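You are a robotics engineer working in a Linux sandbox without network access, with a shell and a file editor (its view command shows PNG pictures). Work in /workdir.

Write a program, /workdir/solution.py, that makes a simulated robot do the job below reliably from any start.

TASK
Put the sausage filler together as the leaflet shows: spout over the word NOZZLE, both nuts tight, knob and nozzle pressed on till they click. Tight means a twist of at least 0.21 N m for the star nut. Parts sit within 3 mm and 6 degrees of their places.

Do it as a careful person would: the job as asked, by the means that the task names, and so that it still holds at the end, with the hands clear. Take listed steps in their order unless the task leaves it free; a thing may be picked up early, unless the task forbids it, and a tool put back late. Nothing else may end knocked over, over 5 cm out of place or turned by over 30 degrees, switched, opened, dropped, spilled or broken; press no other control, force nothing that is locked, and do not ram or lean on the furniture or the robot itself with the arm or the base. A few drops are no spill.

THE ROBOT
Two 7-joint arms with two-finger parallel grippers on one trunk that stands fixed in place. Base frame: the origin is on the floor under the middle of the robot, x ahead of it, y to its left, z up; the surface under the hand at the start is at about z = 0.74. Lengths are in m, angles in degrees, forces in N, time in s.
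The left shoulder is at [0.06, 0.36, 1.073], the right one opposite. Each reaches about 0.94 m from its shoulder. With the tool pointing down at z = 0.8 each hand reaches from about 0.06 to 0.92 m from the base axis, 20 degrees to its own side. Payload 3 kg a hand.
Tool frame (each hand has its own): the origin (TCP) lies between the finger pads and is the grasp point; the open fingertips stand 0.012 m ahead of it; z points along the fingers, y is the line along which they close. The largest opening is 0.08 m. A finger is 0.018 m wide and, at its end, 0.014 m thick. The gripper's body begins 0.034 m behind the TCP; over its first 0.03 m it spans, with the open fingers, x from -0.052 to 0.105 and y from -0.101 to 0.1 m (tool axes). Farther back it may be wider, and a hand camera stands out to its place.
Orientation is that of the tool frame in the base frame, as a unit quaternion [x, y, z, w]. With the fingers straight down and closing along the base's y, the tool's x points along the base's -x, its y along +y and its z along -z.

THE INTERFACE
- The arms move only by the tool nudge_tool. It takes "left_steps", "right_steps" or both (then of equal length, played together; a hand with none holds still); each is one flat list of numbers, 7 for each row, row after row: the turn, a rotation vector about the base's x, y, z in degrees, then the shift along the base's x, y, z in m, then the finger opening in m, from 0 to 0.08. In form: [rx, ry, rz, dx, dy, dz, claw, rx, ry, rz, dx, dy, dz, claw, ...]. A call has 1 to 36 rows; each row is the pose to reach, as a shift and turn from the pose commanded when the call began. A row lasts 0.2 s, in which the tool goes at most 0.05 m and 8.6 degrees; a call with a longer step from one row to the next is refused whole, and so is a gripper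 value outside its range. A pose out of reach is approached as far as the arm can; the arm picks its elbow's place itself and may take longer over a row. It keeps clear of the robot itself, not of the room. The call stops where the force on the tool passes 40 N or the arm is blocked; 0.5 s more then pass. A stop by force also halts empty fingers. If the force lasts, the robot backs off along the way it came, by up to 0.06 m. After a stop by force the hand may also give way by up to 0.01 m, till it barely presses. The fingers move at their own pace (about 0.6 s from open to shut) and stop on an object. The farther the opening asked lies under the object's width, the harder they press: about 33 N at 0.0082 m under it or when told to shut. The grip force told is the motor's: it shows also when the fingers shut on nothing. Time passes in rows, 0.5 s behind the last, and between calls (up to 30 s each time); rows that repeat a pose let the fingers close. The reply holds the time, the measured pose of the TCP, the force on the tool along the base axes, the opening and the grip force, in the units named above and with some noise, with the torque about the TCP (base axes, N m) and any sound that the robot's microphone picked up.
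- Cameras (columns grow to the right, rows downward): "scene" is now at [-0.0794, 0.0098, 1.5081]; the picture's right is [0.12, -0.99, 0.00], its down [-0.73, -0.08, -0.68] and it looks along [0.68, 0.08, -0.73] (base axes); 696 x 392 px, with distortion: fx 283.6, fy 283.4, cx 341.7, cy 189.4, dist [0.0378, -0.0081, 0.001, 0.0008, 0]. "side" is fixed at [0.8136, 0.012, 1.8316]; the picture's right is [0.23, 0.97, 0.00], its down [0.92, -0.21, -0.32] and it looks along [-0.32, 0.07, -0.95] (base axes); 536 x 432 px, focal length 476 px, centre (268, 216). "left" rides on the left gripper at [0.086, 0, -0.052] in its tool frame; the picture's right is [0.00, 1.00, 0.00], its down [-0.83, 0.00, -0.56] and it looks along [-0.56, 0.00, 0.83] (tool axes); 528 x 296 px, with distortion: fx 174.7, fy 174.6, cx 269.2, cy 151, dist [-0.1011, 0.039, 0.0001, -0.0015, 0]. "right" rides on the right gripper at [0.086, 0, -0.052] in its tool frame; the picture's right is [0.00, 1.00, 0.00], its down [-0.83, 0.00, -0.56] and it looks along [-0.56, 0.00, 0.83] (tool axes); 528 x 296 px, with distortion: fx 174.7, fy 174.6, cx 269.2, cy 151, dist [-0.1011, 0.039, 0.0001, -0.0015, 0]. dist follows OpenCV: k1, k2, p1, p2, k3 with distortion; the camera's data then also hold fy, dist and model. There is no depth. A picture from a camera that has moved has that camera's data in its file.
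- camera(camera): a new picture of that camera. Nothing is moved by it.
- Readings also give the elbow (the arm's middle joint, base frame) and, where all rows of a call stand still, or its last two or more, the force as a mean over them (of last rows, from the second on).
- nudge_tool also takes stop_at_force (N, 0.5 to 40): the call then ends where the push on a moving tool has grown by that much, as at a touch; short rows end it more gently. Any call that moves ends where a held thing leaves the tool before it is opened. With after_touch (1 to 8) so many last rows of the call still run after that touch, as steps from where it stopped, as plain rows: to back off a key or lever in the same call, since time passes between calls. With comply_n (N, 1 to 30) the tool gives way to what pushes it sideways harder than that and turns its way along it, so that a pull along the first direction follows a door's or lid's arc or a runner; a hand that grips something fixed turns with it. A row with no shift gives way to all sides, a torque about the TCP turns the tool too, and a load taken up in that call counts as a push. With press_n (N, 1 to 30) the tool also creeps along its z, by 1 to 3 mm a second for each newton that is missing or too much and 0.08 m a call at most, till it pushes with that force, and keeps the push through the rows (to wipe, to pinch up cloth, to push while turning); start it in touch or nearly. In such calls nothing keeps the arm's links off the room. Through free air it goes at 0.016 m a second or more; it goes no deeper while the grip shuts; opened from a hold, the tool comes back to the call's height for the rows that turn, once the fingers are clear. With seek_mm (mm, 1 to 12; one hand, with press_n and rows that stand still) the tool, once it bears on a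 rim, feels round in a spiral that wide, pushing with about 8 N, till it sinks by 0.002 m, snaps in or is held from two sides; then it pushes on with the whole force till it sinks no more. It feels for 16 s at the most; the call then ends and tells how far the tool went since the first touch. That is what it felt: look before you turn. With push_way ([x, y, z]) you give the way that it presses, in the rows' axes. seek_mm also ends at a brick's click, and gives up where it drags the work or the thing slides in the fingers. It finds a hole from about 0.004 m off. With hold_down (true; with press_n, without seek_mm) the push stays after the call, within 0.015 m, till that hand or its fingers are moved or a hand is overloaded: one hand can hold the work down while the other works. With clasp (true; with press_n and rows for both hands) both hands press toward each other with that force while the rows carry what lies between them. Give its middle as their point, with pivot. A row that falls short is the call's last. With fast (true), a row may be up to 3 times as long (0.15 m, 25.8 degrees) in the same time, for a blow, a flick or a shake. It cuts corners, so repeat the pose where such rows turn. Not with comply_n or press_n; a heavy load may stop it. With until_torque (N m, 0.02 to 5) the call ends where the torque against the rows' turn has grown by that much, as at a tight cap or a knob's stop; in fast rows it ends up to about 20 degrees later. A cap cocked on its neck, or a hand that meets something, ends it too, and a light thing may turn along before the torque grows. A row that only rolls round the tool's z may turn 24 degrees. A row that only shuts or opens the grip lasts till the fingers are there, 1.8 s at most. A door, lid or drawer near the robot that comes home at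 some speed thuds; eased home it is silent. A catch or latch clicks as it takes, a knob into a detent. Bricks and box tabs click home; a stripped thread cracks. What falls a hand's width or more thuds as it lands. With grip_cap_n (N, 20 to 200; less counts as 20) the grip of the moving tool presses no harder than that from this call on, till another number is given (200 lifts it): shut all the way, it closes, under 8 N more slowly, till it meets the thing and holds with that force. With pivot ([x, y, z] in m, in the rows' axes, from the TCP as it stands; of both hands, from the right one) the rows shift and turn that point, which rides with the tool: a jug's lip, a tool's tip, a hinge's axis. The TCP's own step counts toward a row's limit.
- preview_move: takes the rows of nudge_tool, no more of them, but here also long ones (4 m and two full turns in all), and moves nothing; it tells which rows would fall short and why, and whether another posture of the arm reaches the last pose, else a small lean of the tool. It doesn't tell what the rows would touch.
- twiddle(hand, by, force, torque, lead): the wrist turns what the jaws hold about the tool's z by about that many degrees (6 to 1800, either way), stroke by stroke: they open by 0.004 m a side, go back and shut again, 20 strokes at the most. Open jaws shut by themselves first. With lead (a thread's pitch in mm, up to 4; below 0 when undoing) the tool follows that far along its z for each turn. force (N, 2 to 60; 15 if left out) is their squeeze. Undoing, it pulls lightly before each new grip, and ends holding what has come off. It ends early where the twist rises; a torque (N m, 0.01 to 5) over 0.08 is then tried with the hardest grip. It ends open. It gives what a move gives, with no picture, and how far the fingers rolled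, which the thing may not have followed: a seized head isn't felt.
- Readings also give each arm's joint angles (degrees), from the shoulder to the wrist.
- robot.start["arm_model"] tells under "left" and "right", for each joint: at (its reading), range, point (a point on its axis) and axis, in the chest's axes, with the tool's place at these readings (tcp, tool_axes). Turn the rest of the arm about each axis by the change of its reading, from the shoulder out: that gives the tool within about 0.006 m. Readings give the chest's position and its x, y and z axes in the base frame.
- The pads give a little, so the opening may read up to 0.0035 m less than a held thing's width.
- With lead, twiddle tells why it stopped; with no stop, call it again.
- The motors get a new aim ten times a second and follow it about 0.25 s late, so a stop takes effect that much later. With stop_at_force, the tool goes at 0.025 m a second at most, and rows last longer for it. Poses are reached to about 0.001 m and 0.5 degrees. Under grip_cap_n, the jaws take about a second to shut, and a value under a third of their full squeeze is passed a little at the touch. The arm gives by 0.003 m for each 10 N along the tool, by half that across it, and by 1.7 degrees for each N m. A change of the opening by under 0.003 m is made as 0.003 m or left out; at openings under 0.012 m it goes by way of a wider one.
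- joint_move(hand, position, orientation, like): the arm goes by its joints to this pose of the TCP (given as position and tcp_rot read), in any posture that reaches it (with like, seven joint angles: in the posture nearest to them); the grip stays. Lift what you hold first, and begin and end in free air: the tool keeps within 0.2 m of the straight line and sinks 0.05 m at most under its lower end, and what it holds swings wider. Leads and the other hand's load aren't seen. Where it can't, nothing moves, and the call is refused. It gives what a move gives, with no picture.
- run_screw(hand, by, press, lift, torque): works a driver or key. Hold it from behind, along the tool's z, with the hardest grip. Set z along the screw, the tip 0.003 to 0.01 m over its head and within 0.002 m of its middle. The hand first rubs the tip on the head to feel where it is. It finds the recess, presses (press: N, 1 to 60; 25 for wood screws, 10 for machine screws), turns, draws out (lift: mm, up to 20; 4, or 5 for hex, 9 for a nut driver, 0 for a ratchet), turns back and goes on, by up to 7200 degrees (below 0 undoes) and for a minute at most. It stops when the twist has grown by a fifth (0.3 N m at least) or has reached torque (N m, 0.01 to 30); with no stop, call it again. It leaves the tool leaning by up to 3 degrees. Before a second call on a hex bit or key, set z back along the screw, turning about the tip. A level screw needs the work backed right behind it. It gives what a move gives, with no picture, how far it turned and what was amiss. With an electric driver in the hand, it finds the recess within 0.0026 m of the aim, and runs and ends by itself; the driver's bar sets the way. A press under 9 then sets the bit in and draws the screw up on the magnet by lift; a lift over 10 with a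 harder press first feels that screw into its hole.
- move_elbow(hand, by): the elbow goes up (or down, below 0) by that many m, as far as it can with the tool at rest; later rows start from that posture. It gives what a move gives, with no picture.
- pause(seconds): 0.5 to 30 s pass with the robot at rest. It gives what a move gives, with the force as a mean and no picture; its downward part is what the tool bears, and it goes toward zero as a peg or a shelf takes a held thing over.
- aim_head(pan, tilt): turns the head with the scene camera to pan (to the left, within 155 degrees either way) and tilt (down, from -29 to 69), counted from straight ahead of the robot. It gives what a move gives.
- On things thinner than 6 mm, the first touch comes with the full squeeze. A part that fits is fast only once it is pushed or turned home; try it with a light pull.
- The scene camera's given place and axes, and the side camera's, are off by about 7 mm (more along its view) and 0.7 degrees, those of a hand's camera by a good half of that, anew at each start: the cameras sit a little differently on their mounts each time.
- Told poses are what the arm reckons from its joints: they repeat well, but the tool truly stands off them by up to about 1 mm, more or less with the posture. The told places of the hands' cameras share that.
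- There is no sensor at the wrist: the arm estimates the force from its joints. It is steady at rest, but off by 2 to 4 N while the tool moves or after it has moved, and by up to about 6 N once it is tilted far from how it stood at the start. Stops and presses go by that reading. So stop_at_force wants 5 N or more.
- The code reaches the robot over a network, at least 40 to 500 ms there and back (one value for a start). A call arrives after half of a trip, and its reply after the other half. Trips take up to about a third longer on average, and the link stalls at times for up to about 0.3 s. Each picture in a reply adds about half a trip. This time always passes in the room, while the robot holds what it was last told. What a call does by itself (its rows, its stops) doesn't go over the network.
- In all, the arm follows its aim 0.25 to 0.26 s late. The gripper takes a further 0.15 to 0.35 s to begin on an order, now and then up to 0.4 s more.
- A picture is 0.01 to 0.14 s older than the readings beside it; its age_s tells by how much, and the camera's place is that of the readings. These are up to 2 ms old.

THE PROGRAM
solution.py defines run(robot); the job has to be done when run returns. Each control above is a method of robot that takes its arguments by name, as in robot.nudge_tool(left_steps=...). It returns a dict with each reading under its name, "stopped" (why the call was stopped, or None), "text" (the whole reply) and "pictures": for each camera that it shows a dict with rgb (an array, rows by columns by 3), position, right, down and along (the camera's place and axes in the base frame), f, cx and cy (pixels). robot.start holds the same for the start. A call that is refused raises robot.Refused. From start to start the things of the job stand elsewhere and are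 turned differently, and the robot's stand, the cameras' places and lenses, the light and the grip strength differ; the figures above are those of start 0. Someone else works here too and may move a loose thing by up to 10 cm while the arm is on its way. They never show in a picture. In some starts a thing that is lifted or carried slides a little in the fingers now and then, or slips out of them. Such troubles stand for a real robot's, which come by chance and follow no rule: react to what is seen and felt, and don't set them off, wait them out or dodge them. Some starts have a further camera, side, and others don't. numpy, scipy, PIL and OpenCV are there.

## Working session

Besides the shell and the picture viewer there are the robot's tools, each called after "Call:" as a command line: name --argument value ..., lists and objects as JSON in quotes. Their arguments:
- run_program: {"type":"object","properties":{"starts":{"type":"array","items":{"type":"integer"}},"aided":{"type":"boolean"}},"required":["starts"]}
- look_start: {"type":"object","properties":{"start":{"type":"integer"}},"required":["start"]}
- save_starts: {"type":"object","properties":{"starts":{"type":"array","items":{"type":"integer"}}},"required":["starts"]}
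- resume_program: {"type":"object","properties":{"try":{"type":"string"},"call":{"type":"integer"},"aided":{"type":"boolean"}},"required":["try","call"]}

Start 0 reads:
time: 0.0
left_position: [0.5276, 0.1609, 1.0595]
left_tcp_rot: [0.0, 1.0, 0.0, -0.001]
left_contact_force: [0.0, 0.0, 0.0]
left_moment: [0.0, 0.0, 0.0]
left_width: 0.0799
left_finger_force: 0.0
left_joint angles: [18.2, -5.9, 4.8, 127.3, 0.6, 58.7, 22.6]
left_elbow: [0.1039, 0.3379, 1.3959]
right_position: [0.5738, -0.2736, 1.0897]
right_tcp_rot: [-0.001, 1.0, 0.0, 0.0]
right_contact_force: [0.0, 0.0, 0.0]
right_moment: [0.0, 0.0, 0.0]
right_width: 0.0799
right_finger_force: 0.0
right_joint angles: [4.4, -5.4, 5.0, 122.0, 0.5, 63.4, 9.1]
right_elbow: [0.1121, -0.3489, 1.3949]
chest position: [-0.0001, 0.0, 1.0731]
chest axes: [[1.0, 0.0004, 0.0], [-0.0004, 1.0, 0.0], [0.0, 0.0, 1.0]]
head pan, tilt: [6.6, 47.1]
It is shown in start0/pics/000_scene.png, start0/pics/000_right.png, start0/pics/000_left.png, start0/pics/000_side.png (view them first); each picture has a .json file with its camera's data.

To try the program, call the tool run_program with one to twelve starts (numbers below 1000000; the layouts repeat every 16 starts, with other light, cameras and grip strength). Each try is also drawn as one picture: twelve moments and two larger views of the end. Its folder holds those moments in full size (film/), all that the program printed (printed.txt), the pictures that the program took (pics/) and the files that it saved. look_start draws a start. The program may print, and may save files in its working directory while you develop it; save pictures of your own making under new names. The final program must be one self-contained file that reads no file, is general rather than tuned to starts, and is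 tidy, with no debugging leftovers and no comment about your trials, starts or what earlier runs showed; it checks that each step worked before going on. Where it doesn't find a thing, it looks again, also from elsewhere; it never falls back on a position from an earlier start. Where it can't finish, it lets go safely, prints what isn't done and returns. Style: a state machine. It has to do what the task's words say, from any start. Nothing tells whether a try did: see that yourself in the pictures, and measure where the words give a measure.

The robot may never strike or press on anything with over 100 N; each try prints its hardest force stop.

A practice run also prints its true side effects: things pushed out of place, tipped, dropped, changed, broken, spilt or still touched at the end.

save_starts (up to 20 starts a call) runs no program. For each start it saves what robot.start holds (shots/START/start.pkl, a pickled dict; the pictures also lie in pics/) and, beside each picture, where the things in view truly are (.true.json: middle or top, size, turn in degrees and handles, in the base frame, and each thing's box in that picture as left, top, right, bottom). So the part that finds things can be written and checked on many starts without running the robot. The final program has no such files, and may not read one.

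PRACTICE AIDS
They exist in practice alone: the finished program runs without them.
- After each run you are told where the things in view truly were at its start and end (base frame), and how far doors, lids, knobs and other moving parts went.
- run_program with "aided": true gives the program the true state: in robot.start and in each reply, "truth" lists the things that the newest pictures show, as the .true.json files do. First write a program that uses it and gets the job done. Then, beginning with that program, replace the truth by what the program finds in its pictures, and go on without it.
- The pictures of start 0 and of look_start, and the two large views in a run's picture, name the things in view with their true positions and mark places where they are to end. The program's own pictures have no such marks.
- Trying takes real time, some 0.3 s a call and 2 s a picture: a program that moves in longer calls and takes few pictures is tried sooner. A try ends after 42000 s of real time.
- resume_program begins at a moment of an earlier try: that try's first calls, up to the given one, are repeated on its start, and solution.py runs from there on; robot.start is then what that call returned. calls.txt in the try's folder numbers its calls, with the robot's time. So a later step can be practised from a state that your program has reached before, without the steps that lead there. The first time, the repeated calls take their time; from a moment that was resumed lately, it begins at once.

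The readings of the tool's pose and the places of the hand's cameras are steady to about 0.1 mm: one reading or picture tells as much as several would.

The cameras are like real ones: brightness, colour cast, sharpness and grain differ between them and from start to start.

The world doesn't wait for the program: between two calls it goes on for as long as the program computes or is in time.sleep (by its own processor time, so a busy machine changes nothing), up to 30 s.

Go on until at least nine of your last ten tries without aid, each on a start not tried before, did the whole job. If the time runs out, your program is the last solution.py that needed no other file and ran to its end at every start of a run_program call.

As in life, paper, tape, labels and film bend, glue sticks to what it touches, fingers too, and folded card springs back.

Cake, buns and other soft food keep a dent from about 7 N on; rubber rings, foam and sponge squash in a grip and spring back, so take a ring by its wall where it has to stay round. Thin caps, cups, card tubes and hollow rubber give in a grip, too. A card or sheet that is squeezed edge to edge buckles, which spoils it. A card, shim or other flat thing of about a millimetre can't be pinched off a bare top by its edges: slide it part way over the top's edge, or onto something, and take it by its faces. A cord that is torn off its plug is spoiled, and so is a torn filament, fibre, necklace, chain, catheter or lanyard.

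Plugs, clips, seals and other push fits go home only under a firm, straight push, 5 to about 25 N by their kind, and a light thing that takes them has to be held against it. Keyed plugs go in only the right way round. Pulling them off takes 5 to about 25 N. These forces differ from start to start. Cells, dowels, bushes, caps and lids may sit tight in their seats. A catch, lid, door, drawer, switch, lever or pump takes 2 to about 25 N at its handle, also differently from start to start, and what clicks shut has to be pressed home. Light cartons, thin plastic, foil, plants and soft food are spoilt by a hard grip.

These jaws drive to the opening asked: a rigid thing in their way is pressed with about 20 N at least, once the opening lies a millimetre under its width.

```bash
cd /workdir; ls -laR . | head -50; for f in start0/pics/*.json; do echo $f; cat $f; echo; done; nproc; free -g; python3 -c "import cv2, scipy, numpy; print(cv2.__version__, scipy.__version__, numpy.__version__)"; pip list 2>/dev/null
```

```text
.:
total 16
drwxr-xr-x  4 agent agent 4096 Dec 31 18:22 .
drwxr-xr-x 22 root  root  4096 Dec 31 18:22 ..
drwxr-xr-x  2 agent agent 4096 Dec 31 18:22 pics
drwxr-xr-x  3 agent agent 4096 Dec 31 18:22 start0

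./pics:
total 8
drwxr-xr-x 2 agent agent 4096 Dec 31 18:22 .
drwxr-xr-x 4 agent agent 4096 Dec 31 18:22 ..

./start0:
total 12
drwxr-xr-x 3 agent agent 4096 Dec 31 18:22 .
drwxr-xr-x 4 agent agent 4096 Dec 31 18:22 ..
drwxr-xr-x 2 agent agent 4096 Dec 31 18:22 pics

./start0/pics:
total 1164
drwxr-xr-x 2 agent agent   4096 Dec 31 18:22 .
drwxr-xr-x 3 agent agent   4096 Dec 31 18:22 ..
-rw-r--r-- 1 agent agent    274 Jan  1  1970 000_left.json
-rw-r--r-- 1 agent agent 218056 Jan  1  1970 000_left.png
-rw-r--r-- 1 agent agent    275 Jan  1  1970 000_right.json
-rw-r--r-- 1 agent agent 224459 Jan  1  1970 000_right.png
-rw-r--r-- 1 agent agent    276 Jan  1  1970 000_scene.json
-rw-r--r-- 1 agent agent 376665 Jan  1  1970 000_scene.png
-rw-r--r-- 1 agent agent    195 Jan  1  1970 000_side.json
-rw-r--r-- 1 agent agent 340533 Jan  1  1970 000_side.png
start0/pics/000_left.json
{"position": [0.4419, 0.1611, 1.1113], "right": [0.0002, 1.0, -0.0016], "down": [0.8273, 0.0007, 0.5617], "along": [0.5617, -0.0014, -0.8273], "f": 174.7, "cx": 269.2, "cy": 151.0, "fy": 174.6, "dist": [-0.1011, 0.039, 0.0001, -0.0015, 0], "model": "radial", "age_s": 0.112}
start0/pics/000_right.json
{"position": [0.4875, -0.2745, 1.1419], "right": [-0.001, 1.0, -0.0017], "down": [0.8269, 0.0017, 0.5624], "along": [0.5624, -0.0009, -0.8269], "f": 174.7, "cx": 269.2, "cy": 151.0, "fy": 174.6, "dist": [-0.1011, 0.039, 0.0001, -0.0015, 0], "model": "radial", "age_s": 0.121}
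start0/pics/000_scene.json
{"position": [-0.0794, 0.0098, 1.5081], "right": [0.1152, -0.9933, 0.0], "down": [-0.7275, -0.0844, -0.6809], "along": [0.6764, 0.0784, -0.7323], "f": 283.6, "cx": 341.7, "cy": 189.4, "fy": 283.4, "dist": [0.0378, -0.0081, 0.001, 0.0008, 0], "model": "radial", "age_s": 0.119}
start0/pics/000_side.json
{"position": [0.8136, 0.012, 1.8316], "right": [0.2272, 0.9738, 0.0], "down": [0.9212, -0.2149, -0.3244], "along": [-0.3159, 0.0737, -0.9459], "f": 476.0, "cx": 268.0, "cy": 216.0, "age_s": 0.12}
2
               total        used        free      shared  buff/cache   available
Mem:               3           0           3           0           0           3
Swap:              0           0           0
4.12.0 1.16.1 2.3.5
```

View /workdir/start0/pics/000_scene.png

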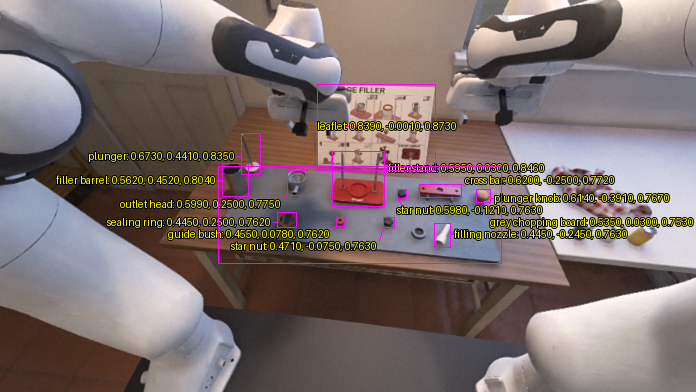

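View /workdir/start0/pics/000_right.png

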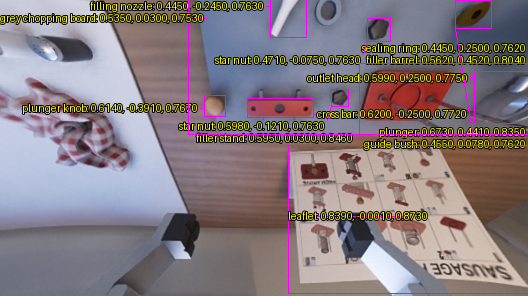

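View /workdir/start0/pics/000_left.png

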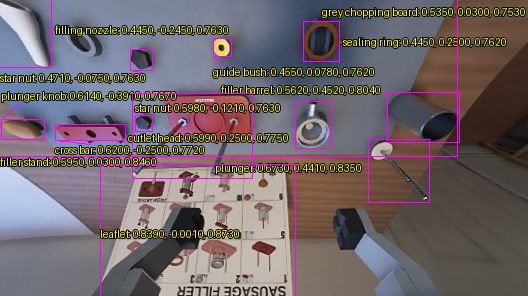

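View /workdir/start0/pics/000_side.png

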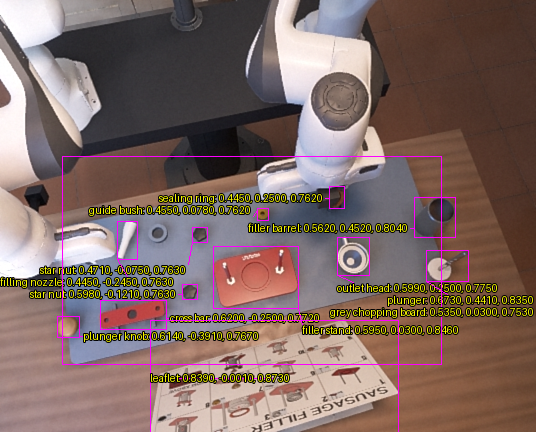

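Call:
save_starts --starts '[0,1,2,3,4,5,6,7,8,9,10,11,12,13,14,15]'

```text
shots/0: start.pkl, pics/000_scene.true.json, pics/000_right.true.json, pics/000_left.true.json, pics/000_side.true.json
shots/1: start.pkl, pics/000_scene.true.json, pics/000_right.true.json, pics/000_left.true.json, pics/000_side.true.json
shots/2: start.pkl, pics/000_scene.true.json, pics/000_right.true.json, pics/000_left.true.json, pics/000_side.true.json
shots/3: start.pkl, pics/000_scene.true.json, pics/000_right.true.json, pics/000_left.true.json, pics/000_side.true.json
shots/4: start.pkl, pics/000_scene.true.json, pics/000_right.true.json, pics/000_left.true.json, pics/000_side.true.json
shots/5: start.pkl, pics/000_scene.true.json, pics/000_right.true.json, pics/000_left.true.json, pics/000_side.true.json
shots/6: start.pkl, pics/000_scene.true.json, pics/000_right.true.json, pics/000_left.true.json, pics/000_side.true.json
shots/7: start.pkl, pics/000_scene.true.json, pics/000_right.true.json, pics/000_left.true.json, pics/000_side.true.json
shots/8: start.pkl, pics/000_scene.true.json, pics/000_right.true.json, pics/000_left.true.json, pics/000_side.true.json
shots/9: start.pkl, pics/000_scene.true.json, pics/000_right.true.json, pics/000_left.true.json, pics/000_side.true.json
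shots/10: start.pkl, pics/000_scene.true.json, pics/000_right.true.json, pics/000_left.true.json, pics/000_side.true.json
shots/11: start.pkl, pics/000_scene.true.json, pics/000_right.true.json, pics/000_left.true.json, pics/000_side.true.json
shots/12: start.pkl, pics/000_scene.true.json, pics/000_right.true.json, pics/000_left.true.json, pics/000_side.true.json
shots/13: start.pkl, pics/000_scene.true.json, pics/000_right.true.json, pics/000_left.true.json, pics/000_side.true.json
shots/14: start.pkl, pics/000_scene.true.json, pics/000_right.true.json, pics/000_left.true.json, pics/000_side.true.json
shots/15: start.pkl, pics/000_scene.true.json, pics/000_right.true.json, pics/000_left.true.json, pics/000_side.true.json
```

```bash
cd /workdir; ls shots/0 shots/0/pics; cat shots/0/pics/000_scene.true.json; echo; python3 -c "
import pickle
s=pickle.load(open('shots/0/start.pkl','rb'))
for k,v in s.items():
    if k=='pictures':
        for c,p in v.items(): print(c,{a:(b.shape if a=='rgb' else b) for a,b in p.items()})
    else: print(k,repr(v))
"
```

```text
shots/0:
pics
start.pkl

shots/0/pics:
000_left.json
000_left.png
000_left.true.json
000_right.json
000_right.png
000_right.true.json
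000_scene.json
000_scene.png
000_scene.true.json
000_side.json
000_side.png
000_side.true.json
{"time_s": 0.0, "things": [{"name": "outlet head", "centre": [0.599, 0.25, 0.775], "size": [0.069, 0.047, 0.09], "yaw": -90.0, "tilt": 90, "foot_top_z": [0.752, 0.799], "box": [287, 170, 307, 195]}, {"name": "sealing ring", "centre": [0.445, 0.25, 0.762], "size": [0.06, 0.06, 0.005], "yaw": -90.0, "tilt": 0, "foot_top_z": [0.76, 0.765], "box": [277, 212, 296, 227]}, {"name": "filler barrel", "centre": [0.562, 0.452, 0.804], "size": [0.06, 0.06, 0.105], "yaw": 8.0, "tilt": 0, "foot_top_z": [0.752, 0.857], "box": [222, 163, 248, 196]}, {"name": "plunger", "centre": [0.673, 0.441, 0.835], "size": [0.052, 0.052, 0.167], "yaw": -85.0, "tilt": 0, "foot_top_z": [0.752, 0.919], "box": [241, 133, 260, 174]}, {"name": "cross bar", "centre": [0.62, -0.25, 0.772], "size": [0.14, 0.036, 0.012], "yaw": -90.0, "tilt": 0, "foot_top_z": [0.766, 0.778], "box": [419, 184, 461, 197]}, {"name": "guide bush", "centre": [0.455, 0.078, 0.762], "size": [0.028, 0.028, 0.02], "yaw": 57.0, "tilt": 0, "foot_top_z": [0.752, 0.772], "box": [336, 217, 344, 226]}, {"name": "star nut", "centre": [0.598, -0.121, 0.763], "size": [0.032, 0.03, 0.022], "yaw": -30.0, "tilt": 0, "foot_top_z": [0.752, 0.773], "box": [397, 189, 406, 198]}, {"name": "star nut", "centre": [0.471, -0.075, 0.763], "size": [0.032, 0.03, 0.022], "yaw": -2.0, "tilt": 0, "foot_top_z": [0.752, 0.773], "box": [383, 217, 394, 227]}, {"name": "plunger knob", "centre": [0.614, -0.391, 0.767], "size": [0.044, 0.044, 0.03], "yaw": 55.0, "tilt": 0, "foot_top_z": [0.752, 0.782], "box": [476, 189, 490, 202]}, {"name": "filling nozzle", "centre": [0.445, -0.245, 0.763], "size": [0.026, 0.026, 0.085], "yaw": -27.0, "tilt": 95, "foot_top_z": [0.746, 0.78],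 "box": [434, 223, 450, 247]}, {"name": "filler stand", "centre": [0.595, 0.03, 0.846], "size": [0.18, 0.11, 0.188], "yaw": -90.0, "tilt": 0, "foot_top_z": [0.752, 0.94], "box": [332, 151, 384, 206]}, {"name": "grey chopping board", "centre": [0.535, 0.03, 0.753], "size": [0.86, 0.32, 0.026], "yaw": -90.0, "tilt": 0, "foot_top_z": [0.74, 0.766], "box": [218, 166, 501, 263]}, {"name": "leaflet", "centre": [0.839, -0.001, 0.873], "size": [0.42, 0.193, 0.265], "yaw": -87.0, "tilt": 0, "foot_top_z": [0.74, 1.005], "box": [317, 84, 435, 170]}]}
stopped None
text 'time: 0.0\nleft_position: [0.5276, 0.1609, 1.0595]\nleft_tcp_rot: [0.0, 1.0, 0.0, -0.001]\nleft_contact_force: [0.0, 0.0, 0.0]\nleft_moment: [0.0, 0.0, 0.0]\nleft_width: 0.0799\nleft_finger_force: 0.0\nleft_joint angles: [18.2, -5.9, 4.8, 127.3, 0.6, 58.7, 22.6]\nleft_elbow: [0.1039, 0.3379, 1.3959]\nright_position: [0.5738, -0.2736, 1.0897]\nright_tcp_rot: [-0.001, 1.0, 0.0, 0.0]\nright_contact_force: [0.0, 0.0, 0.0]\nright_moment: [0.0, 0.0, 0.0]\nright_width: 0.0799\nright_finger_force: 0.0\nright_joint angles: [4.4, -5.4, 5.0, 122.0, 0.5, 63.4, 9.1]\nright_elbow: [0.1121, -0.3489, 1.3949]\nchest position: [-0.0001, 0.0, 1.0731]\nchest axes: [[1.0, 0.0004, 0.0], [-0.0004, 1.0, 0.0], [0.0, 0.0, 1.0]]\nhead pan, tilt: [6.6, 47.1]'
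time 0.0
left_position [0.5276, 0.1609, 1.0595]
left_tcp_rot [0.0, 1.0, 0.0, -0.001]
left_contact_force [0.0, 0.0, 0.0]
left_moment [0.0, 0.0, 0.0]
left_width 0.0799
left_finger_force 0.0
left_joint angles [18.2, -5.9, 4.8, 127.3, 0.6, 58.7, 22.6]
left_elbow [0.1039, 0.3379, 1.3959]
right_position [0.5738, -0.2736, 1.0897]
right_tcp_rot [-0.001, 1.0, 0.0, 0.0]
right_contact_force [0.0, 0.0, 0.0]
right_moment [0.0, 0.0, 0.0]
right_width 0.0799
right_finger_force 0.0
right_joint angles [4.4, -5.4, 5.0, 122.0, 0.5, 63.4, 9.1]
right_elbow [0.1121, -0.3489, 1.3949]
chest position [-0.0001, 0.0, 1.0731]
chest axes [[1.0, 0.0004, 0.0], [-0.0004, 1.0, 0.0], [0.0, 0.0, 1.0]]
head pan, tilt [6.6, 47.1]
scene {'position': array([-0.0794,  0.0098,  1.5081]), 'right': array([ 0.1152, -0.9933,  0.    ]), 'down': array([-0.7275, -0.0844, -0.6809]), 'along': array([ 0.6764,  0.0784, -0.7323]), 'f': 283.6, 'cx': 341.7, 'cy': 189.4, 'fy': 283.4, 'dist': array([ 0.0378, -0.0081,  0.001 ,  0.0008,  0.    ]), 'model': 'radial', 'age_s': 0.119, 'rgb': (392, 696, 3)}
right {'position': array([ 0.4875, -0.2745,  1.1419]), 'right': array([-0.001 ,  1.    , -0.0017]), 'down': array([0.8269, 0.0017, 0.5624]), 'along': array([ 0.5624, -0.0009, -0.8269]), 'f': 174.7, 'cx': 269.2, 'cy': 151.0, 'fy': 174.6, 'dist': array([-1.011e-01,  3.900e-02,  1.000e-04, -1.500e-03,  0.000e+00]), 'model': 'radial', 'age_s': 0.121, 'rgb': (296, 528, 3)}
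left {'position': array([0.4419, 0.1611, 1.1113]), 'right': array([ 2.0e-04,  1.0e+00, -1.6e-03]), 'down': array([8.273e-01, 7.000e-04, 5.617e-01]), 'along': array([ 0.5617, -0.0014, -0.8273]), 'f': 174.7, 'cx': 269.2, 'cy': 151.0, 'fy': 174.6, 'dist': array([-1.011e-01,  3.900e-02,  1.000e-04, -1.500e-03,  0.000e+00]), 'model': 'radial', 'age_s': 0.112, 'rgb': (296, 528, 3)}
side {'position': array([0.8136, 0.012 , 1.8316]), 'right': array([0.2272, 0.9738, 0.    ]), 'down': array([ 0.9212, -0.2149, -0.3244]), 'along': array([-0.3159,  0.0737, -0.9459]), 'f': 476.0, 'cx': 268.0, 'cy': 216.0, 'age_s': 0.12, 'rgb': (432, 536, 3)}
arm_model {'left': {'at': [18.21, -5.92, 4.76, 127.26, 0.6, 58.72, 22.63], 'range': [[-164.0, 164.0], [-99.0, 99.0], [-164.0, 164.0], [6.0, 174.0], [-164.0, 164.0], [-33.0, 179.0], [-209.0, 119.0]], 'point': [[0.06, 0.36, 0.0], [0.06, 0.36, 0.0], [0.0291, 0.3702, 0.3143], [0.1046, 0.3381, 0.3228], [0.4465, 0.1946, 0.1934], [0.4465, 0.1946, 0.1934], [0.5276, 0.1607, 0.0863]], 'axis': [[0.0, 0.0, -1.0], [0.3125, 0.9499, 0.0], [0.0979, -0.0322, -0.9947], [0.3898, 0.9209, 0.0085], [-0.7881, 0.3288, 0.5204], [0.3848, 0.923, -0.0005], [0.0015, -0.0001, 1.0]], 'slides': [False, False, False, False, False, False, False], 'tcp': [0.5275, 0.1607, -0.0137], 'tool_axes': [[-1.0, 0.0, 0.0015], [0.0, 1.0, 0.0001], [-0.0015, 0.0001, -1.0]]}, 'right': {'at': [4.4, -5.38, 5.0, 121.99, 0.52, 63.39, 9.11], 'range': [[-164.0, 164.0], [-99.0, 99.0], [-164.0, 164.0], [6.0, 174.0], [-164.0, 164.0], [-33.0, 179.0], [-209.0, 119.0]], 'point': [[0.06, -0.36, 0.0], [0.06, -0.36, 0.0], [0.0304, -0.3623, 0.3146], [0.1115, -0.3488, 0.3223], [0.4868, -0.2877, 0.224], [0.4868, -0.2877, 0.224], [0.5736, -0.2737, 0.1169]], 'axis': [[0.0, 0.0, 1.0], [-0.0767, 0.9971, 0.0], [-0.0935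, -0.0072, 0.9956], [-0.163, 0.9866, -0.0082], [0.8826, 0.1421, -0.4482], [-0.159, 0.9873, -0.0001], [-0.0003, -0.0002, -1.0]], 'slides': [False, False, False, False, False, False, False], 'tcp': [0.5736, -0.2737, 0.0169], 'tool_axes': [[-1.0, -0.0006, 0.0003], [-0.0006, 1.0, -0.0002], [-0.0003, -0.0002, -1.0]]}}
```

```bash
cd /workdir; mkdir -p tmp; cat > up.py <<'E'
import sys,cv2
# usage: up.py in out scale [x0 y0 x1 y1] [rot]
a=sys.argv
im=cv2.imread(a[1]); s=float(a[3])
if len(a)>7:
    x0,y0,x1,y1=map(int,a[4:8]); im=im[y0:y1,x0:x1]
if a[-1]=='rot': im=im[::-1,::-1]
cv2.imwrite(a[2],cv2.resize(im,None,fx=s,fy=s,interpolation=cv2.INTER_CUBIC))
E
python3 up.py shots/0/pics/000_scene.png tmp/a.png 4 200 70 520 280
python3 up.py shots/0/pics/000_side.png tmp/b.png 3 40 150 500 432 rot
python3 up.py shots/0/pics/000_left.png tmp/c.png 2.5 rot
python3 - <<'E'
import json,pickle
for s in range(16):
    t=json.load(open(f'shots/{s}/pics/000_scene.true.json'))['things']
    p=pickle.load(open(f'shots/{s}/start.pkl','rb'))
    print(s, list(p['pictures']), p['left_position'],p['right_position'],p['head pan, tilt'])
    if s<4:
      for x in t: print('   ',x['name'],x['centre'],x['size'],x['yaw'],x['tilt'],x['foot_top_z'])
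E
```

```text
0 ['scene', 'right', 'left', 'side'] [0.5276, 0.1609, 1.0595] [0.5738, -0.2736, 1.0897] [6.6, 47.1]
    outlet head [0.599, 0.25, 0.775] [0.069, 0.047, 0.09] -90.0 90 [0.752, 0.799]
    sealing ring [0.445, 0.25, 0.762] [0.06, 0.06, 0.005] -90.0 0 [0.76, 0.765]
    filler barrel [0.562, 0.452, 0.804] [0.06, 0.06, 0.105] 8.0 0 [0.752, 0.857]
    plunger [0.673, 0.441, 0.835] [0.052, 0.052, 0.167] -85.0 0 [0.752, 0.919]
    cross bar [0.62, -0.25, 0.772] [0.14, 0.036, 0.012] -90.0 0 [0.766, 0.778]
    guide bush [0.455, 0.078, 0.762] [0.028, 0.028, 0.02] 57.0 0 [0.752, 0.772]
    star nut [0.598, -0.121, 0.763] [0.032, 0.03, 0.022] -30.0 0 [0.752, 0.773]
    star nut [0.471, -0.075, 0.763] [0.032, 0.03, 0.022] -2.0 0 [0.752, 0.773]
    plunger knob [0.614, -0.391, 0.767] [0.044, 0.044, 0.03] 55.0 0 [0.752, 0.782]
    filling nozzle [0.445, -0.245, 0.763] [0.026, 0.026, 0.085] -27.0 95 [0.746, 0.78]
    filler stand [0.595, 0.03, 0.846] [0.18, 0.11, 0.188] -90.0 0 [0.752, 0.94]
    grey chopping board [0.535, 0.03, 0.753] [0.86, 0.32, 0.026] -90.0 0 [0.74, 0.766]
    leaflet [0.839, -0.001, 0.873] [0.42, 0.193, 0.265] -87.0 0 [0.74, 1.005]
1 ['scene', 'right', 'left', 'side'] [0.5881, 0.1658, 1.0564] [0.5866, -0.3781, 1.077] [1.8, 48.7]
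    outlet head [0.649, 0.25, 0.775] [0.069, 0.047, 0.09] -90.0 90 [0.752, 0.799]
    sealing ring [0.495, 0.25, 0.762] [0.06, 0.06, 0.005] -90.0 0 [0.76, 0.765]
    filler barrel [0.463, 0.087, 0.804] [0.06, 0.06, 0.105] 97.0 0 [0.752, 0.857]
    plunger [0.484, 0.322, 0.835] [0.052, 0.052, 0.167] -4.0 0 [0.752, 0.919]
    cross bar [0.67, -0.25, 0.772] [0.14, 0.036, 0.012] -90.0 0 [0.766, 0.778]
    guide bush [0.719, -0.117, 0.762] [0.028, 0.028, 0.02] -142.0 0 [0.752, 0.772]
    star nut [0.736, -0.216, 0.763] [0.032, 0.03, 0.022] -168.0 0 [0.752, 0.773]
    star nut [0.532, -0.02, 0.763] [0.032, 0.03, 0.022] -106.0 0 [0.752, 0.773]
    plunger knob [0.513, -0.377, 0.767] [0.044, 0.044, 0.03] 0.0 0 [0.752, 0.782]
    filling nozzle [0.521, -0.114, 0.763] [0.026, 0.026, 0.085] -34.0 95 [0.746, 0.78]
    filler stand [0.645, 0.03, 0.846] [0.18, 0.11, 0.188] -90.0 0 [0.752, 0.94]
    grey chopping board [0.585, 0.03, 0.753] [0.86, 0.32, 0.026] -90.0 0 [0.74, 0.766]
    leaflet [0.904, 0.034, 0.873] [0.42, 0.193, 0.265] -95.0 0 [0.74, 1.005]
    pepper pot [0.555, -0.655, 0.773] [0.038, 0.038, 0.066] -90.0 0 [0.74, 0.806]
2 ['scene', 'right', 'left', 'side'] [0.6488, 0.1335, 1.0078] [0.4468, -0.2989, 1.0156] [-3.8, 54.3]
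    outlet head [0.499, 0.15, 0.775] [0.069, 0.047, 0.09] -90.0 90 [0.752, 0.799]
    sealing ring [0.345, 0.15, 0.762] [0.06, 0.06, 0.005] -90.0 0 [0.76, 0.765]
    filler barrel [0.438, 0.346, 0.804] [0.06, 0.06, 0.105] 50.0 0 [0.752, 0.857]
    plunger [0.349, 0.297, 0.835] [0.052, 0.052, 0.167] -80.0 0 [0.752, 0.919]
    cross bar [0.52, -0.35, 0.772] [0.14, 0.036, 0.012] -90.0 0 [0.766, 0.778]
    guide bush [0.611, -0.383, 0.754] [0.028, 0.028, 0.02] -89.0 90 [0.734, 0.773]
    star nut [0.349, -0.212, 0.763] [0.032, 0.03, 0.022] 14.0 0 [0.752, 0.773]
    star nut [0.412, -0.386, 0.763] [0.032, 0.03, 0.022] -6.0 0 [0.752, 0.773]
    plunger knob [0.533, -0.235, 0.767] [0.044, 0.044, 0.03] 145.0 0 [0.752, 0.782]
    filling nozzle [0.438, -0.251, 0.763] [0.026, 0.026, 0.085] -70.0 95 [0.746, 0.78]
    leaflet [0.737, -0.107, 0.873] [0.42, 0.193, 0.265] -95.0 0 [0.74, 1.005]
    filler stand [0.495, -0.07, 0.846] [0.18, 0.11, 0.188] -90.0 0 [0.752, 0.94]
    grey chopping board [0.435, -0.07, 0.753] [0.86, 0.32, 0.026] -90.0 0 [0.74, 0.766]
3 ['scene', 'right', 'left', 'side'] [0.5265, 0.1475, 1.011] [0.603, -0.2305, 1.0092] [-4.9, 46.8]
    outlet head [0.699, 0.2, 0.775] [0.069, 0.047, 0.09] -90.0 90 [0.752, 0.799]
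    sealing ring [0.545, 0.2, 0.762] [0.06, 0.06, 0.005] -90.0 0 [0.76, 0.765]
    filler barrel [0.766, 0.36, 0.804] [0.06, 0.06, 0.105] 166.0 0 [0.752, 0.857]
    plunger [0.589, 0.372, 0.835] [0.052, 0.052, 0.167] 59.0 0 [0.752, 0.919]
    cross bar [0.72, -0.3, 0.772] [0.14, 0.036, 0.012] -90.0 0 [0.766, 0.778]
    guide bush [0.477, -0.214, 0.762] [0.028, 0.028, 0.02] 148.0 0 [0.752, 0.772]
    star nut [0.514, -0.093, 0.763] [0.032, 0.03, 0.022] -75.0 0 [0.752, 0.773]
    star nut [0.516, -0.424, 0.763] [0.032, 0.03, 0.022] -61.0 0 [0.752, 0.773]
    plunger knob [0.58, -0.344, 0.767] [0.044, 0.044, 0.03] 126.0 0 [0.752, 0.782]
    filling nozzle [0.56, -0.033, 0.763] [0.026, 0.026, 0.085] 15.0 95 [0.746, 0.78]
    grey chopping board [0.635, -0.02, 0.753] [0.86, 0.32, 0.026] -90.0 0 [0.74, 0.766]
    filler stand [0.695, -0.02, 0.846] [0.18, 0.11, 0.188] -90.0 0 [0.752, 0.94]
    leaflet [0.965, -0.066, 0.873] [0.42, 0.193, 0.265] -95.0 0 [0.74, 1.005]
4 ['scene', 'right', 'left', 'side'] [0.474, 0.2351, 1.0965] [0.4926, -0.2709, 1.072] [-2.0, 46.9]
5 ['scene', 'right', 'left', 'side'] [0.6548, 0.1359, 1.0717] [0.4844, -0.3589, 1.101] [-9.5, 53.1]
6 ['scene', 'right', 'left', 'side'] [0.5379, 0.3785, 1.0133] [0.6137, -0.1908, 1.0955] [5.7, 46.9]
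7 ['scene', 'right', 'left', 'side'] [0.4926, 0.1528, 1.055] [0.6063, -0.1923, 1.071] [3.9, 50.1]
8 ['scene', 'right', 'left', 'side'] [0.6311, 0.2416, 1.0544] [0.458, -0.2421, 1.0079] [7.5, 54.2]
9 ['scene', 'right', 'left', 'side'] [0.51, 0.2354, 1.04] [0.6135, -0.3234, 1.0307] [-3.2, 52.9]
10 ['scene', 'right', 'left', 'side'] [0.4725, 0.2467, 1.0317] [0.6237, -0.1609, 1.0476] [6.9, 53.0]
11 ['scene', 'right', 'left', 'side'] [0.5464, 0.2236, 1.1049] [0.595, -0.2501, 1.0888] [9.4, 57.6]
12 ['scene', 'right', 'left', 'side'] [0.5034, 0.2766, 1.025] [0.5344, -0.1504, 1.0978] [7.4, 50.0]
13 ['scene', 'right', 'left', 'side'] [0.5455, 0.3312, 1.0735] [0.6338, -0.1266, 1.043] [10.9, 45.6]
14 ['scene', 'right', 'left', 'side'] [0.5833, 0.383, 1.102] [0.5331, -0.1164, 1.0832] [12.8, 49.6]
15 ['scene', 'right', 'left', 'side'] [0.5389, 0.2297, 1.0951] [0.6315, -0.2447, 1.0991] [7.5, 51.4]
```

View /workdir/tmp/a.png

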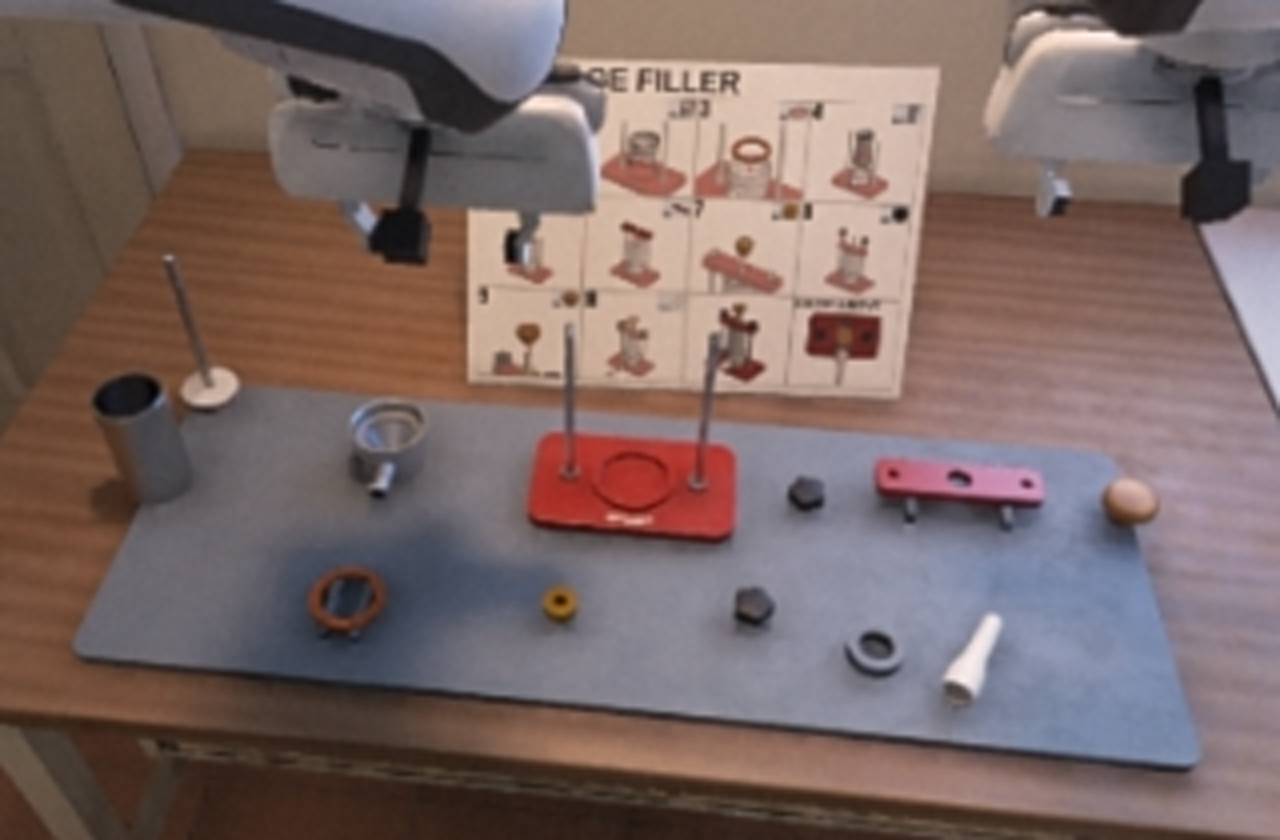

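View /workdir/tmp/b.png

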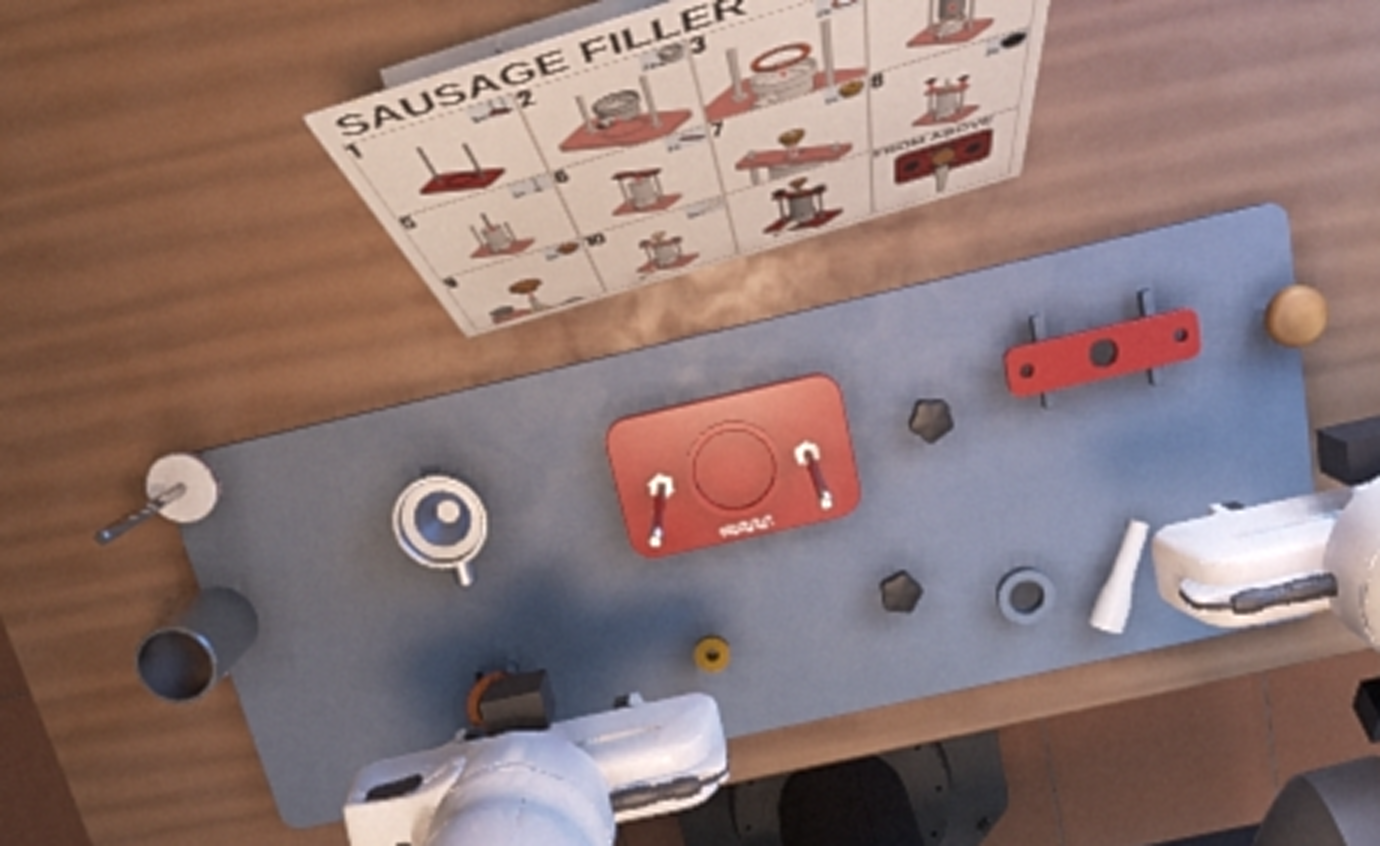

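View /workdir/tmp/c.png

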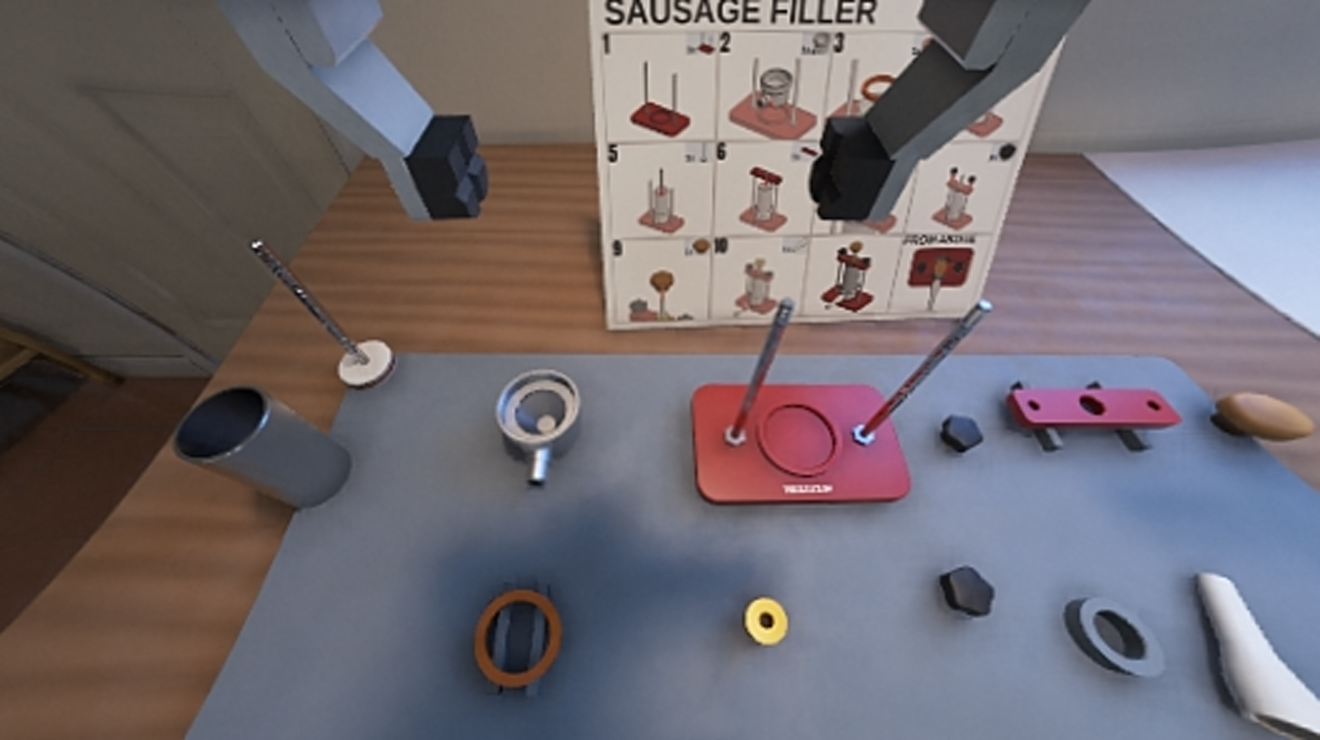

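```bash
cd /workdir; python3 - <<'E'
import json,pickle,glob,cv2,numpy as np
allt={}
for s in range(16):
    d={}
    for f in glob.glob(f'shots/{s}/pics/*.true.json'):
        for x in json.load(open(f))['things']:
            d[(x['name'],tuple(x['centre']))]=x
    st=[x for x in d.values() if x['name']=='filler stand'][0]
    c=np.array(st['centre'])
    print(s,'stand',st['centre'],st['yaw'])
    out=[]
    for k,x in sorted(d.items()):
        if x['name'] in('filler stand',): continue
        r=np.array(x['centre'])-c
        if x['name'] in ('outlet head','sealing ring','cross bar','grey chopping board'):
            exp={'outlet head':(0.004,0.22),'sealing ring':(-0.15,0.22),'cross bar':(0.025,-0.28),'grey chopping board':(-0.06,0)}[x['name']]
            if np.hypot(r[0]-exp[0],r[1]-exp[1])<0.002 and x['yaw']==-90: continue
        out.append(f"{x['name'].split()[-1]}({r[0]:.3f},{r[1]:.3f},{x['centre'][2]:.3f} y{x['yaw']:.0f} t{x['tilt']})")
    print('    ',' '.join(out))
ims=[cv2.imread(f'shots/{s}/pics/000_side.png')[100:] for s in range(16)]
rows=[np.hstack(ims[i*3:i*3+3]) for i in range(3)]
cv2.imwrite('tmp/a.png',np.vstack(rows))
ims=[cv2.imread(f'shots/{s}/pics/000_scene.png')[40:340,100:600] for s in range(16)]
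rows=[np.hstack(ims[i*4:i*4+4]) for i in range(4)]
cv2.imwrite('tmp/b.png',np.vstack(rows))
E
```

```text
0 stand [0.595, 0.03, 0.846] -90.0
     barrel(-0.033,0.422,0.804 y8 t0) nozzle(-0.150,-0.275,0.763 y-27 t95) bush(-0.140,0.048,0.762 y57 t0) leaflet(0.244,-0.031,0.873 y-87 t0) plunger(0.078,0.411,0.835 y-85 t0) knob(0.019,-0.421,0.767 y55 t0) nut(-0.124,-0.105,0.763 y-2 t0) nut(0.003,-0.151,0.763 y-30 t0)
1 stand [0.645, 0.03, 0.846] -90.0
     barrel(-0.182,0.057,0.804 y97 t0) nozzle(-0.124,-0.144,0.763 y-34 t95) bush(0.074,-0.147,0.762 y-142 t0) leaflet(0.259,0.004,0.873 y-95 t0) pot(-0.090,-0.685,0.773 y-90 t0) plunger(-0.161,0.292,0.835 y-4 t0) knob(-0.132,-0.407,0.767 y0 t0) nut(-0.113,-0.050,0.763 y-106 t0) nut(0.091,-0.246,0.763 y-168 t0)
2 stand [0.495, -0.07, 0.846] -90.0
     barrel(-0.057,0.416,0.804 y50 t0) nozzle(-0.057,-0.181,0.763 y-70 t95) bush(0.116,-0.313,0.754 y-89 t90) leaflet(0.242,-0.037,0.873 y-95 t0) plunger(-0.146,0.367,0.835 y-80 t0) knob(0.038,-0.165,0.767 y145 t0) nut(-0.146,-0.142,0.763 y14 t0) nut(-0.083,-0.316,0.763 y-6 t0)
3 stand [0.695, -0.02, 0.846] -90.0
     barrel(0.071,0.380,0.804 y166 t0) nozzle(-0.135,-0.013,0.763 y15 t95) bush(-0.218,-0.194,0.762 y148 t0) leaflet(0.270,-0.046,0.873 y-95 t0) plunger(-0.106,0.392,0.835 y59 t0) knob(-0.115,-0.324,0.767 y126 t0) nut(-0.181,-0.073,0.763 y-75 t0) nut(-0.179,-0.404,0.763 y-61 t0)
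4 stand [0.645, -0.02, 0.846] -90.0
     barrel(0.066,0.318,0.804 y-172 t0) nozzle(0.134,-0.044,0.751 y4 t95) bush(-0.057,-0.276,0.762 y-54 t0) plunger(-0.061,0.373,0.835 y-132 t0) knob(-0.158,-0.007,0.767 y4 t0) nut(-0.073,-0.400,0.763 y150 t0) nut(0.076,-0.247,0.763 y-8 t0)
5 stand [0.545, -0.07, 0.846] -90.0
     barrel(0.095,0.337,0.804 y-8 t0) nozzle(-0.129,-0.229,0.762 y87 t95) bush(0.070,-0.142,0.762 y28 t0) leaflet(0.273,0.019,0.873 y-98 t0) plunger(-0.185,0.104,0.835 y-33 t0) knob(-0.068,-0.403,0.767 y159 t0) nut(-0.232,-0.237,0.754 y76 t59) nut(-0.218,-0.132,0.763 y24 t0)
6 stand [0.645, 0.13, 0.846] -90.0
     barrel(0.174,0.325,0.769 y91 t90) nozzle(-0.103,-0.200,0.762 y7 t95) bush(-0.141,-0.415,0.762 y41 t0) plunger(-0.169,0.082,0.835 y-48 t0) knob(-0.190,-0.090,0.767 y148 t0) nut(-0.053,-0.447,0.755 y4 t90) nut(0.083,-0.265,0.763 y-46 t0)
7 stand [0.645, 0.03, 0.846] -90.0
     barrel(0.095,0.334,0.804 y146 t0) nozzle(-0.091,-0.447,0.758 y-16 t106) bush(-0.032,-0.365,0.762 y-177 t0) leaflet(0.266,-0.043,0.873 y-89 t0) plunger(-0.078,0.344,0.835 y28 t0) knob(-0.234,-0.321,0.758 y161 t60) nut(-0.118,-0.091,0.763 y113 t0) nut(0.089,-0.162,0.763 y99 t0)
8 stand [0.545, 0.03, 0.846] -90.0
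     barrel(-0.104,0.106,0.804 y12 t0) nozzle(-0.158,0.000,0.763 y-26 t95) bush(-0.231,0.091,0.751 y-18 t6) leaflet(0.279,0.013,0.873 y-80 t0) plunger(-0.215,0.321,0.835 y136 t0) knob(0.082,-0.170,0.767 y164 t0) nut(-0.185,-0.305,0.763 y-35 t0) nut(-0.043,-0.389,0.763 y-46 t0)
9 stand [0.545, -0.02, 0.846] -90.0
     barrel(0.035,0.420,0.804 y-52 t0) nozzle(-0.058,-0.138,0.763 y-106 t95) bush(-0.163,0.125,0.762 y-173 t0) leaflet(0.254,0.008,0.873 y-100 t0) plunger(0.001,0.321,0.835 y-127 t0) knob(-0.193,-0.145,0.767 y3 t0) nut(-0.104,-0.280,0.763 y-56 t0) nut(-0.023,-0.407,0.763 y-158 t0)
10 stand [0.495, 0.13, 0.846] -90.0
     barrel(-0.011,0.410,0.804 y-126 t0) nozzle(-0.056,-0.221,0.762 y-64 t95) bush(-0.027,-0.145,0.762 y122 t0) leaflet(0.269,-0.011,0.873 y-88 t0) plunger(-0.135,0.122,0.835 y-35 t0) knob(-0.128,-0.352,0.767 y-132 t0) nut(-0.137,-0.429,0.763 y144 t0) nut(0.111,-0.340,0.754 y-36 t62)
11 stand [0.495, 0.03, 0.846] -90.0
     barrel(-0.073,0.356,0.804 y117 t0) nozzle(0.158,-0.087,0.751 y176 t95) bush(-0.233,-0.303,0.751 y105 t5) leaflet(0.266,0.046,0.873 y-87 t0) plunger(-0.178,0.389,0.835 y-132 t0) knob(-0.019,-0.403,0.767 y-55 t0) nut(-0.174,-0.109,0.763 y-140 t0) nut(-0.092,-0.344,0.763 y167 t0)
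12 stand [0.545, 0.13, 0.846] -90.0
     barrel(-0.156,0.117,0.804 y45 t0) nozzle(0.080,-0.264,0.763 y-127 t95) bush(-0.178,-0.128,0.762 y-125 t0) leaflet(0.248,0.012,0.873 y-96 t0) plunger(0.063,0.392,0.835 y-66 t0) knob(-0.046,-0.325,0.767 y25 t0) nut(-0.082,-0.214,0.763 y-81 t0) nut(0.098,-0.319,0.763 y88 t0)
13 stand [0.645, 0.03, 0.846] -90.0
     barrel(-0.134,0.510,0.769 y2 t90) nozzle(-0.180,0.060,0.763 y-152 t95) bush(-0.201,-0.245,0.762 y-119 t0) leaflet(0.256,-0.060,0.873 y-97 t0) plunger(0.097,0.293,0.835 y-19 t0) knob(-0.189,-0.135,0.767 y-23 t0) nut(-0.119,0.027,0.763 y-26 t0) nut(0.077,-0.174,0.763 y-76 t0)
14 stand [0.595, 0.03, 0.846] -90.0
     barrel(0.167,0.345,0.769 y87 t90) nozzle(-0.144,0.131,0.762 y-122 t95) bush(0.066,-0.167,0.762 y-47 t0) plunger(-0.212,0.353,0.835 y160 t0) knob(-0.137,-0.011,0.767 y92 t0) nut(-0.216,-0.015,0.763 y-139 t0) nut(-0.119,-0.077,0.763 y155 t0)
15 stand [0.545, 0.03, 0.846] -90.0
     barrel(-0.218,0.335,0.804 y-162 t0) nozzle(0.089,0.026,0.762 y62 t96) bush(-0.101,0.119,0.762 y153 t0) leaflet(0.253,-0.050,0.873 y-86 t0) plunger(0.062,0.370,0.835 y-160 t0) knob(-0.106,-0.016,0.767 y79 t0) nut(-0.231,-0.250,0.752 y129 t11) nut(-0.128,-0.253,0.763 y-29 t0)
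```

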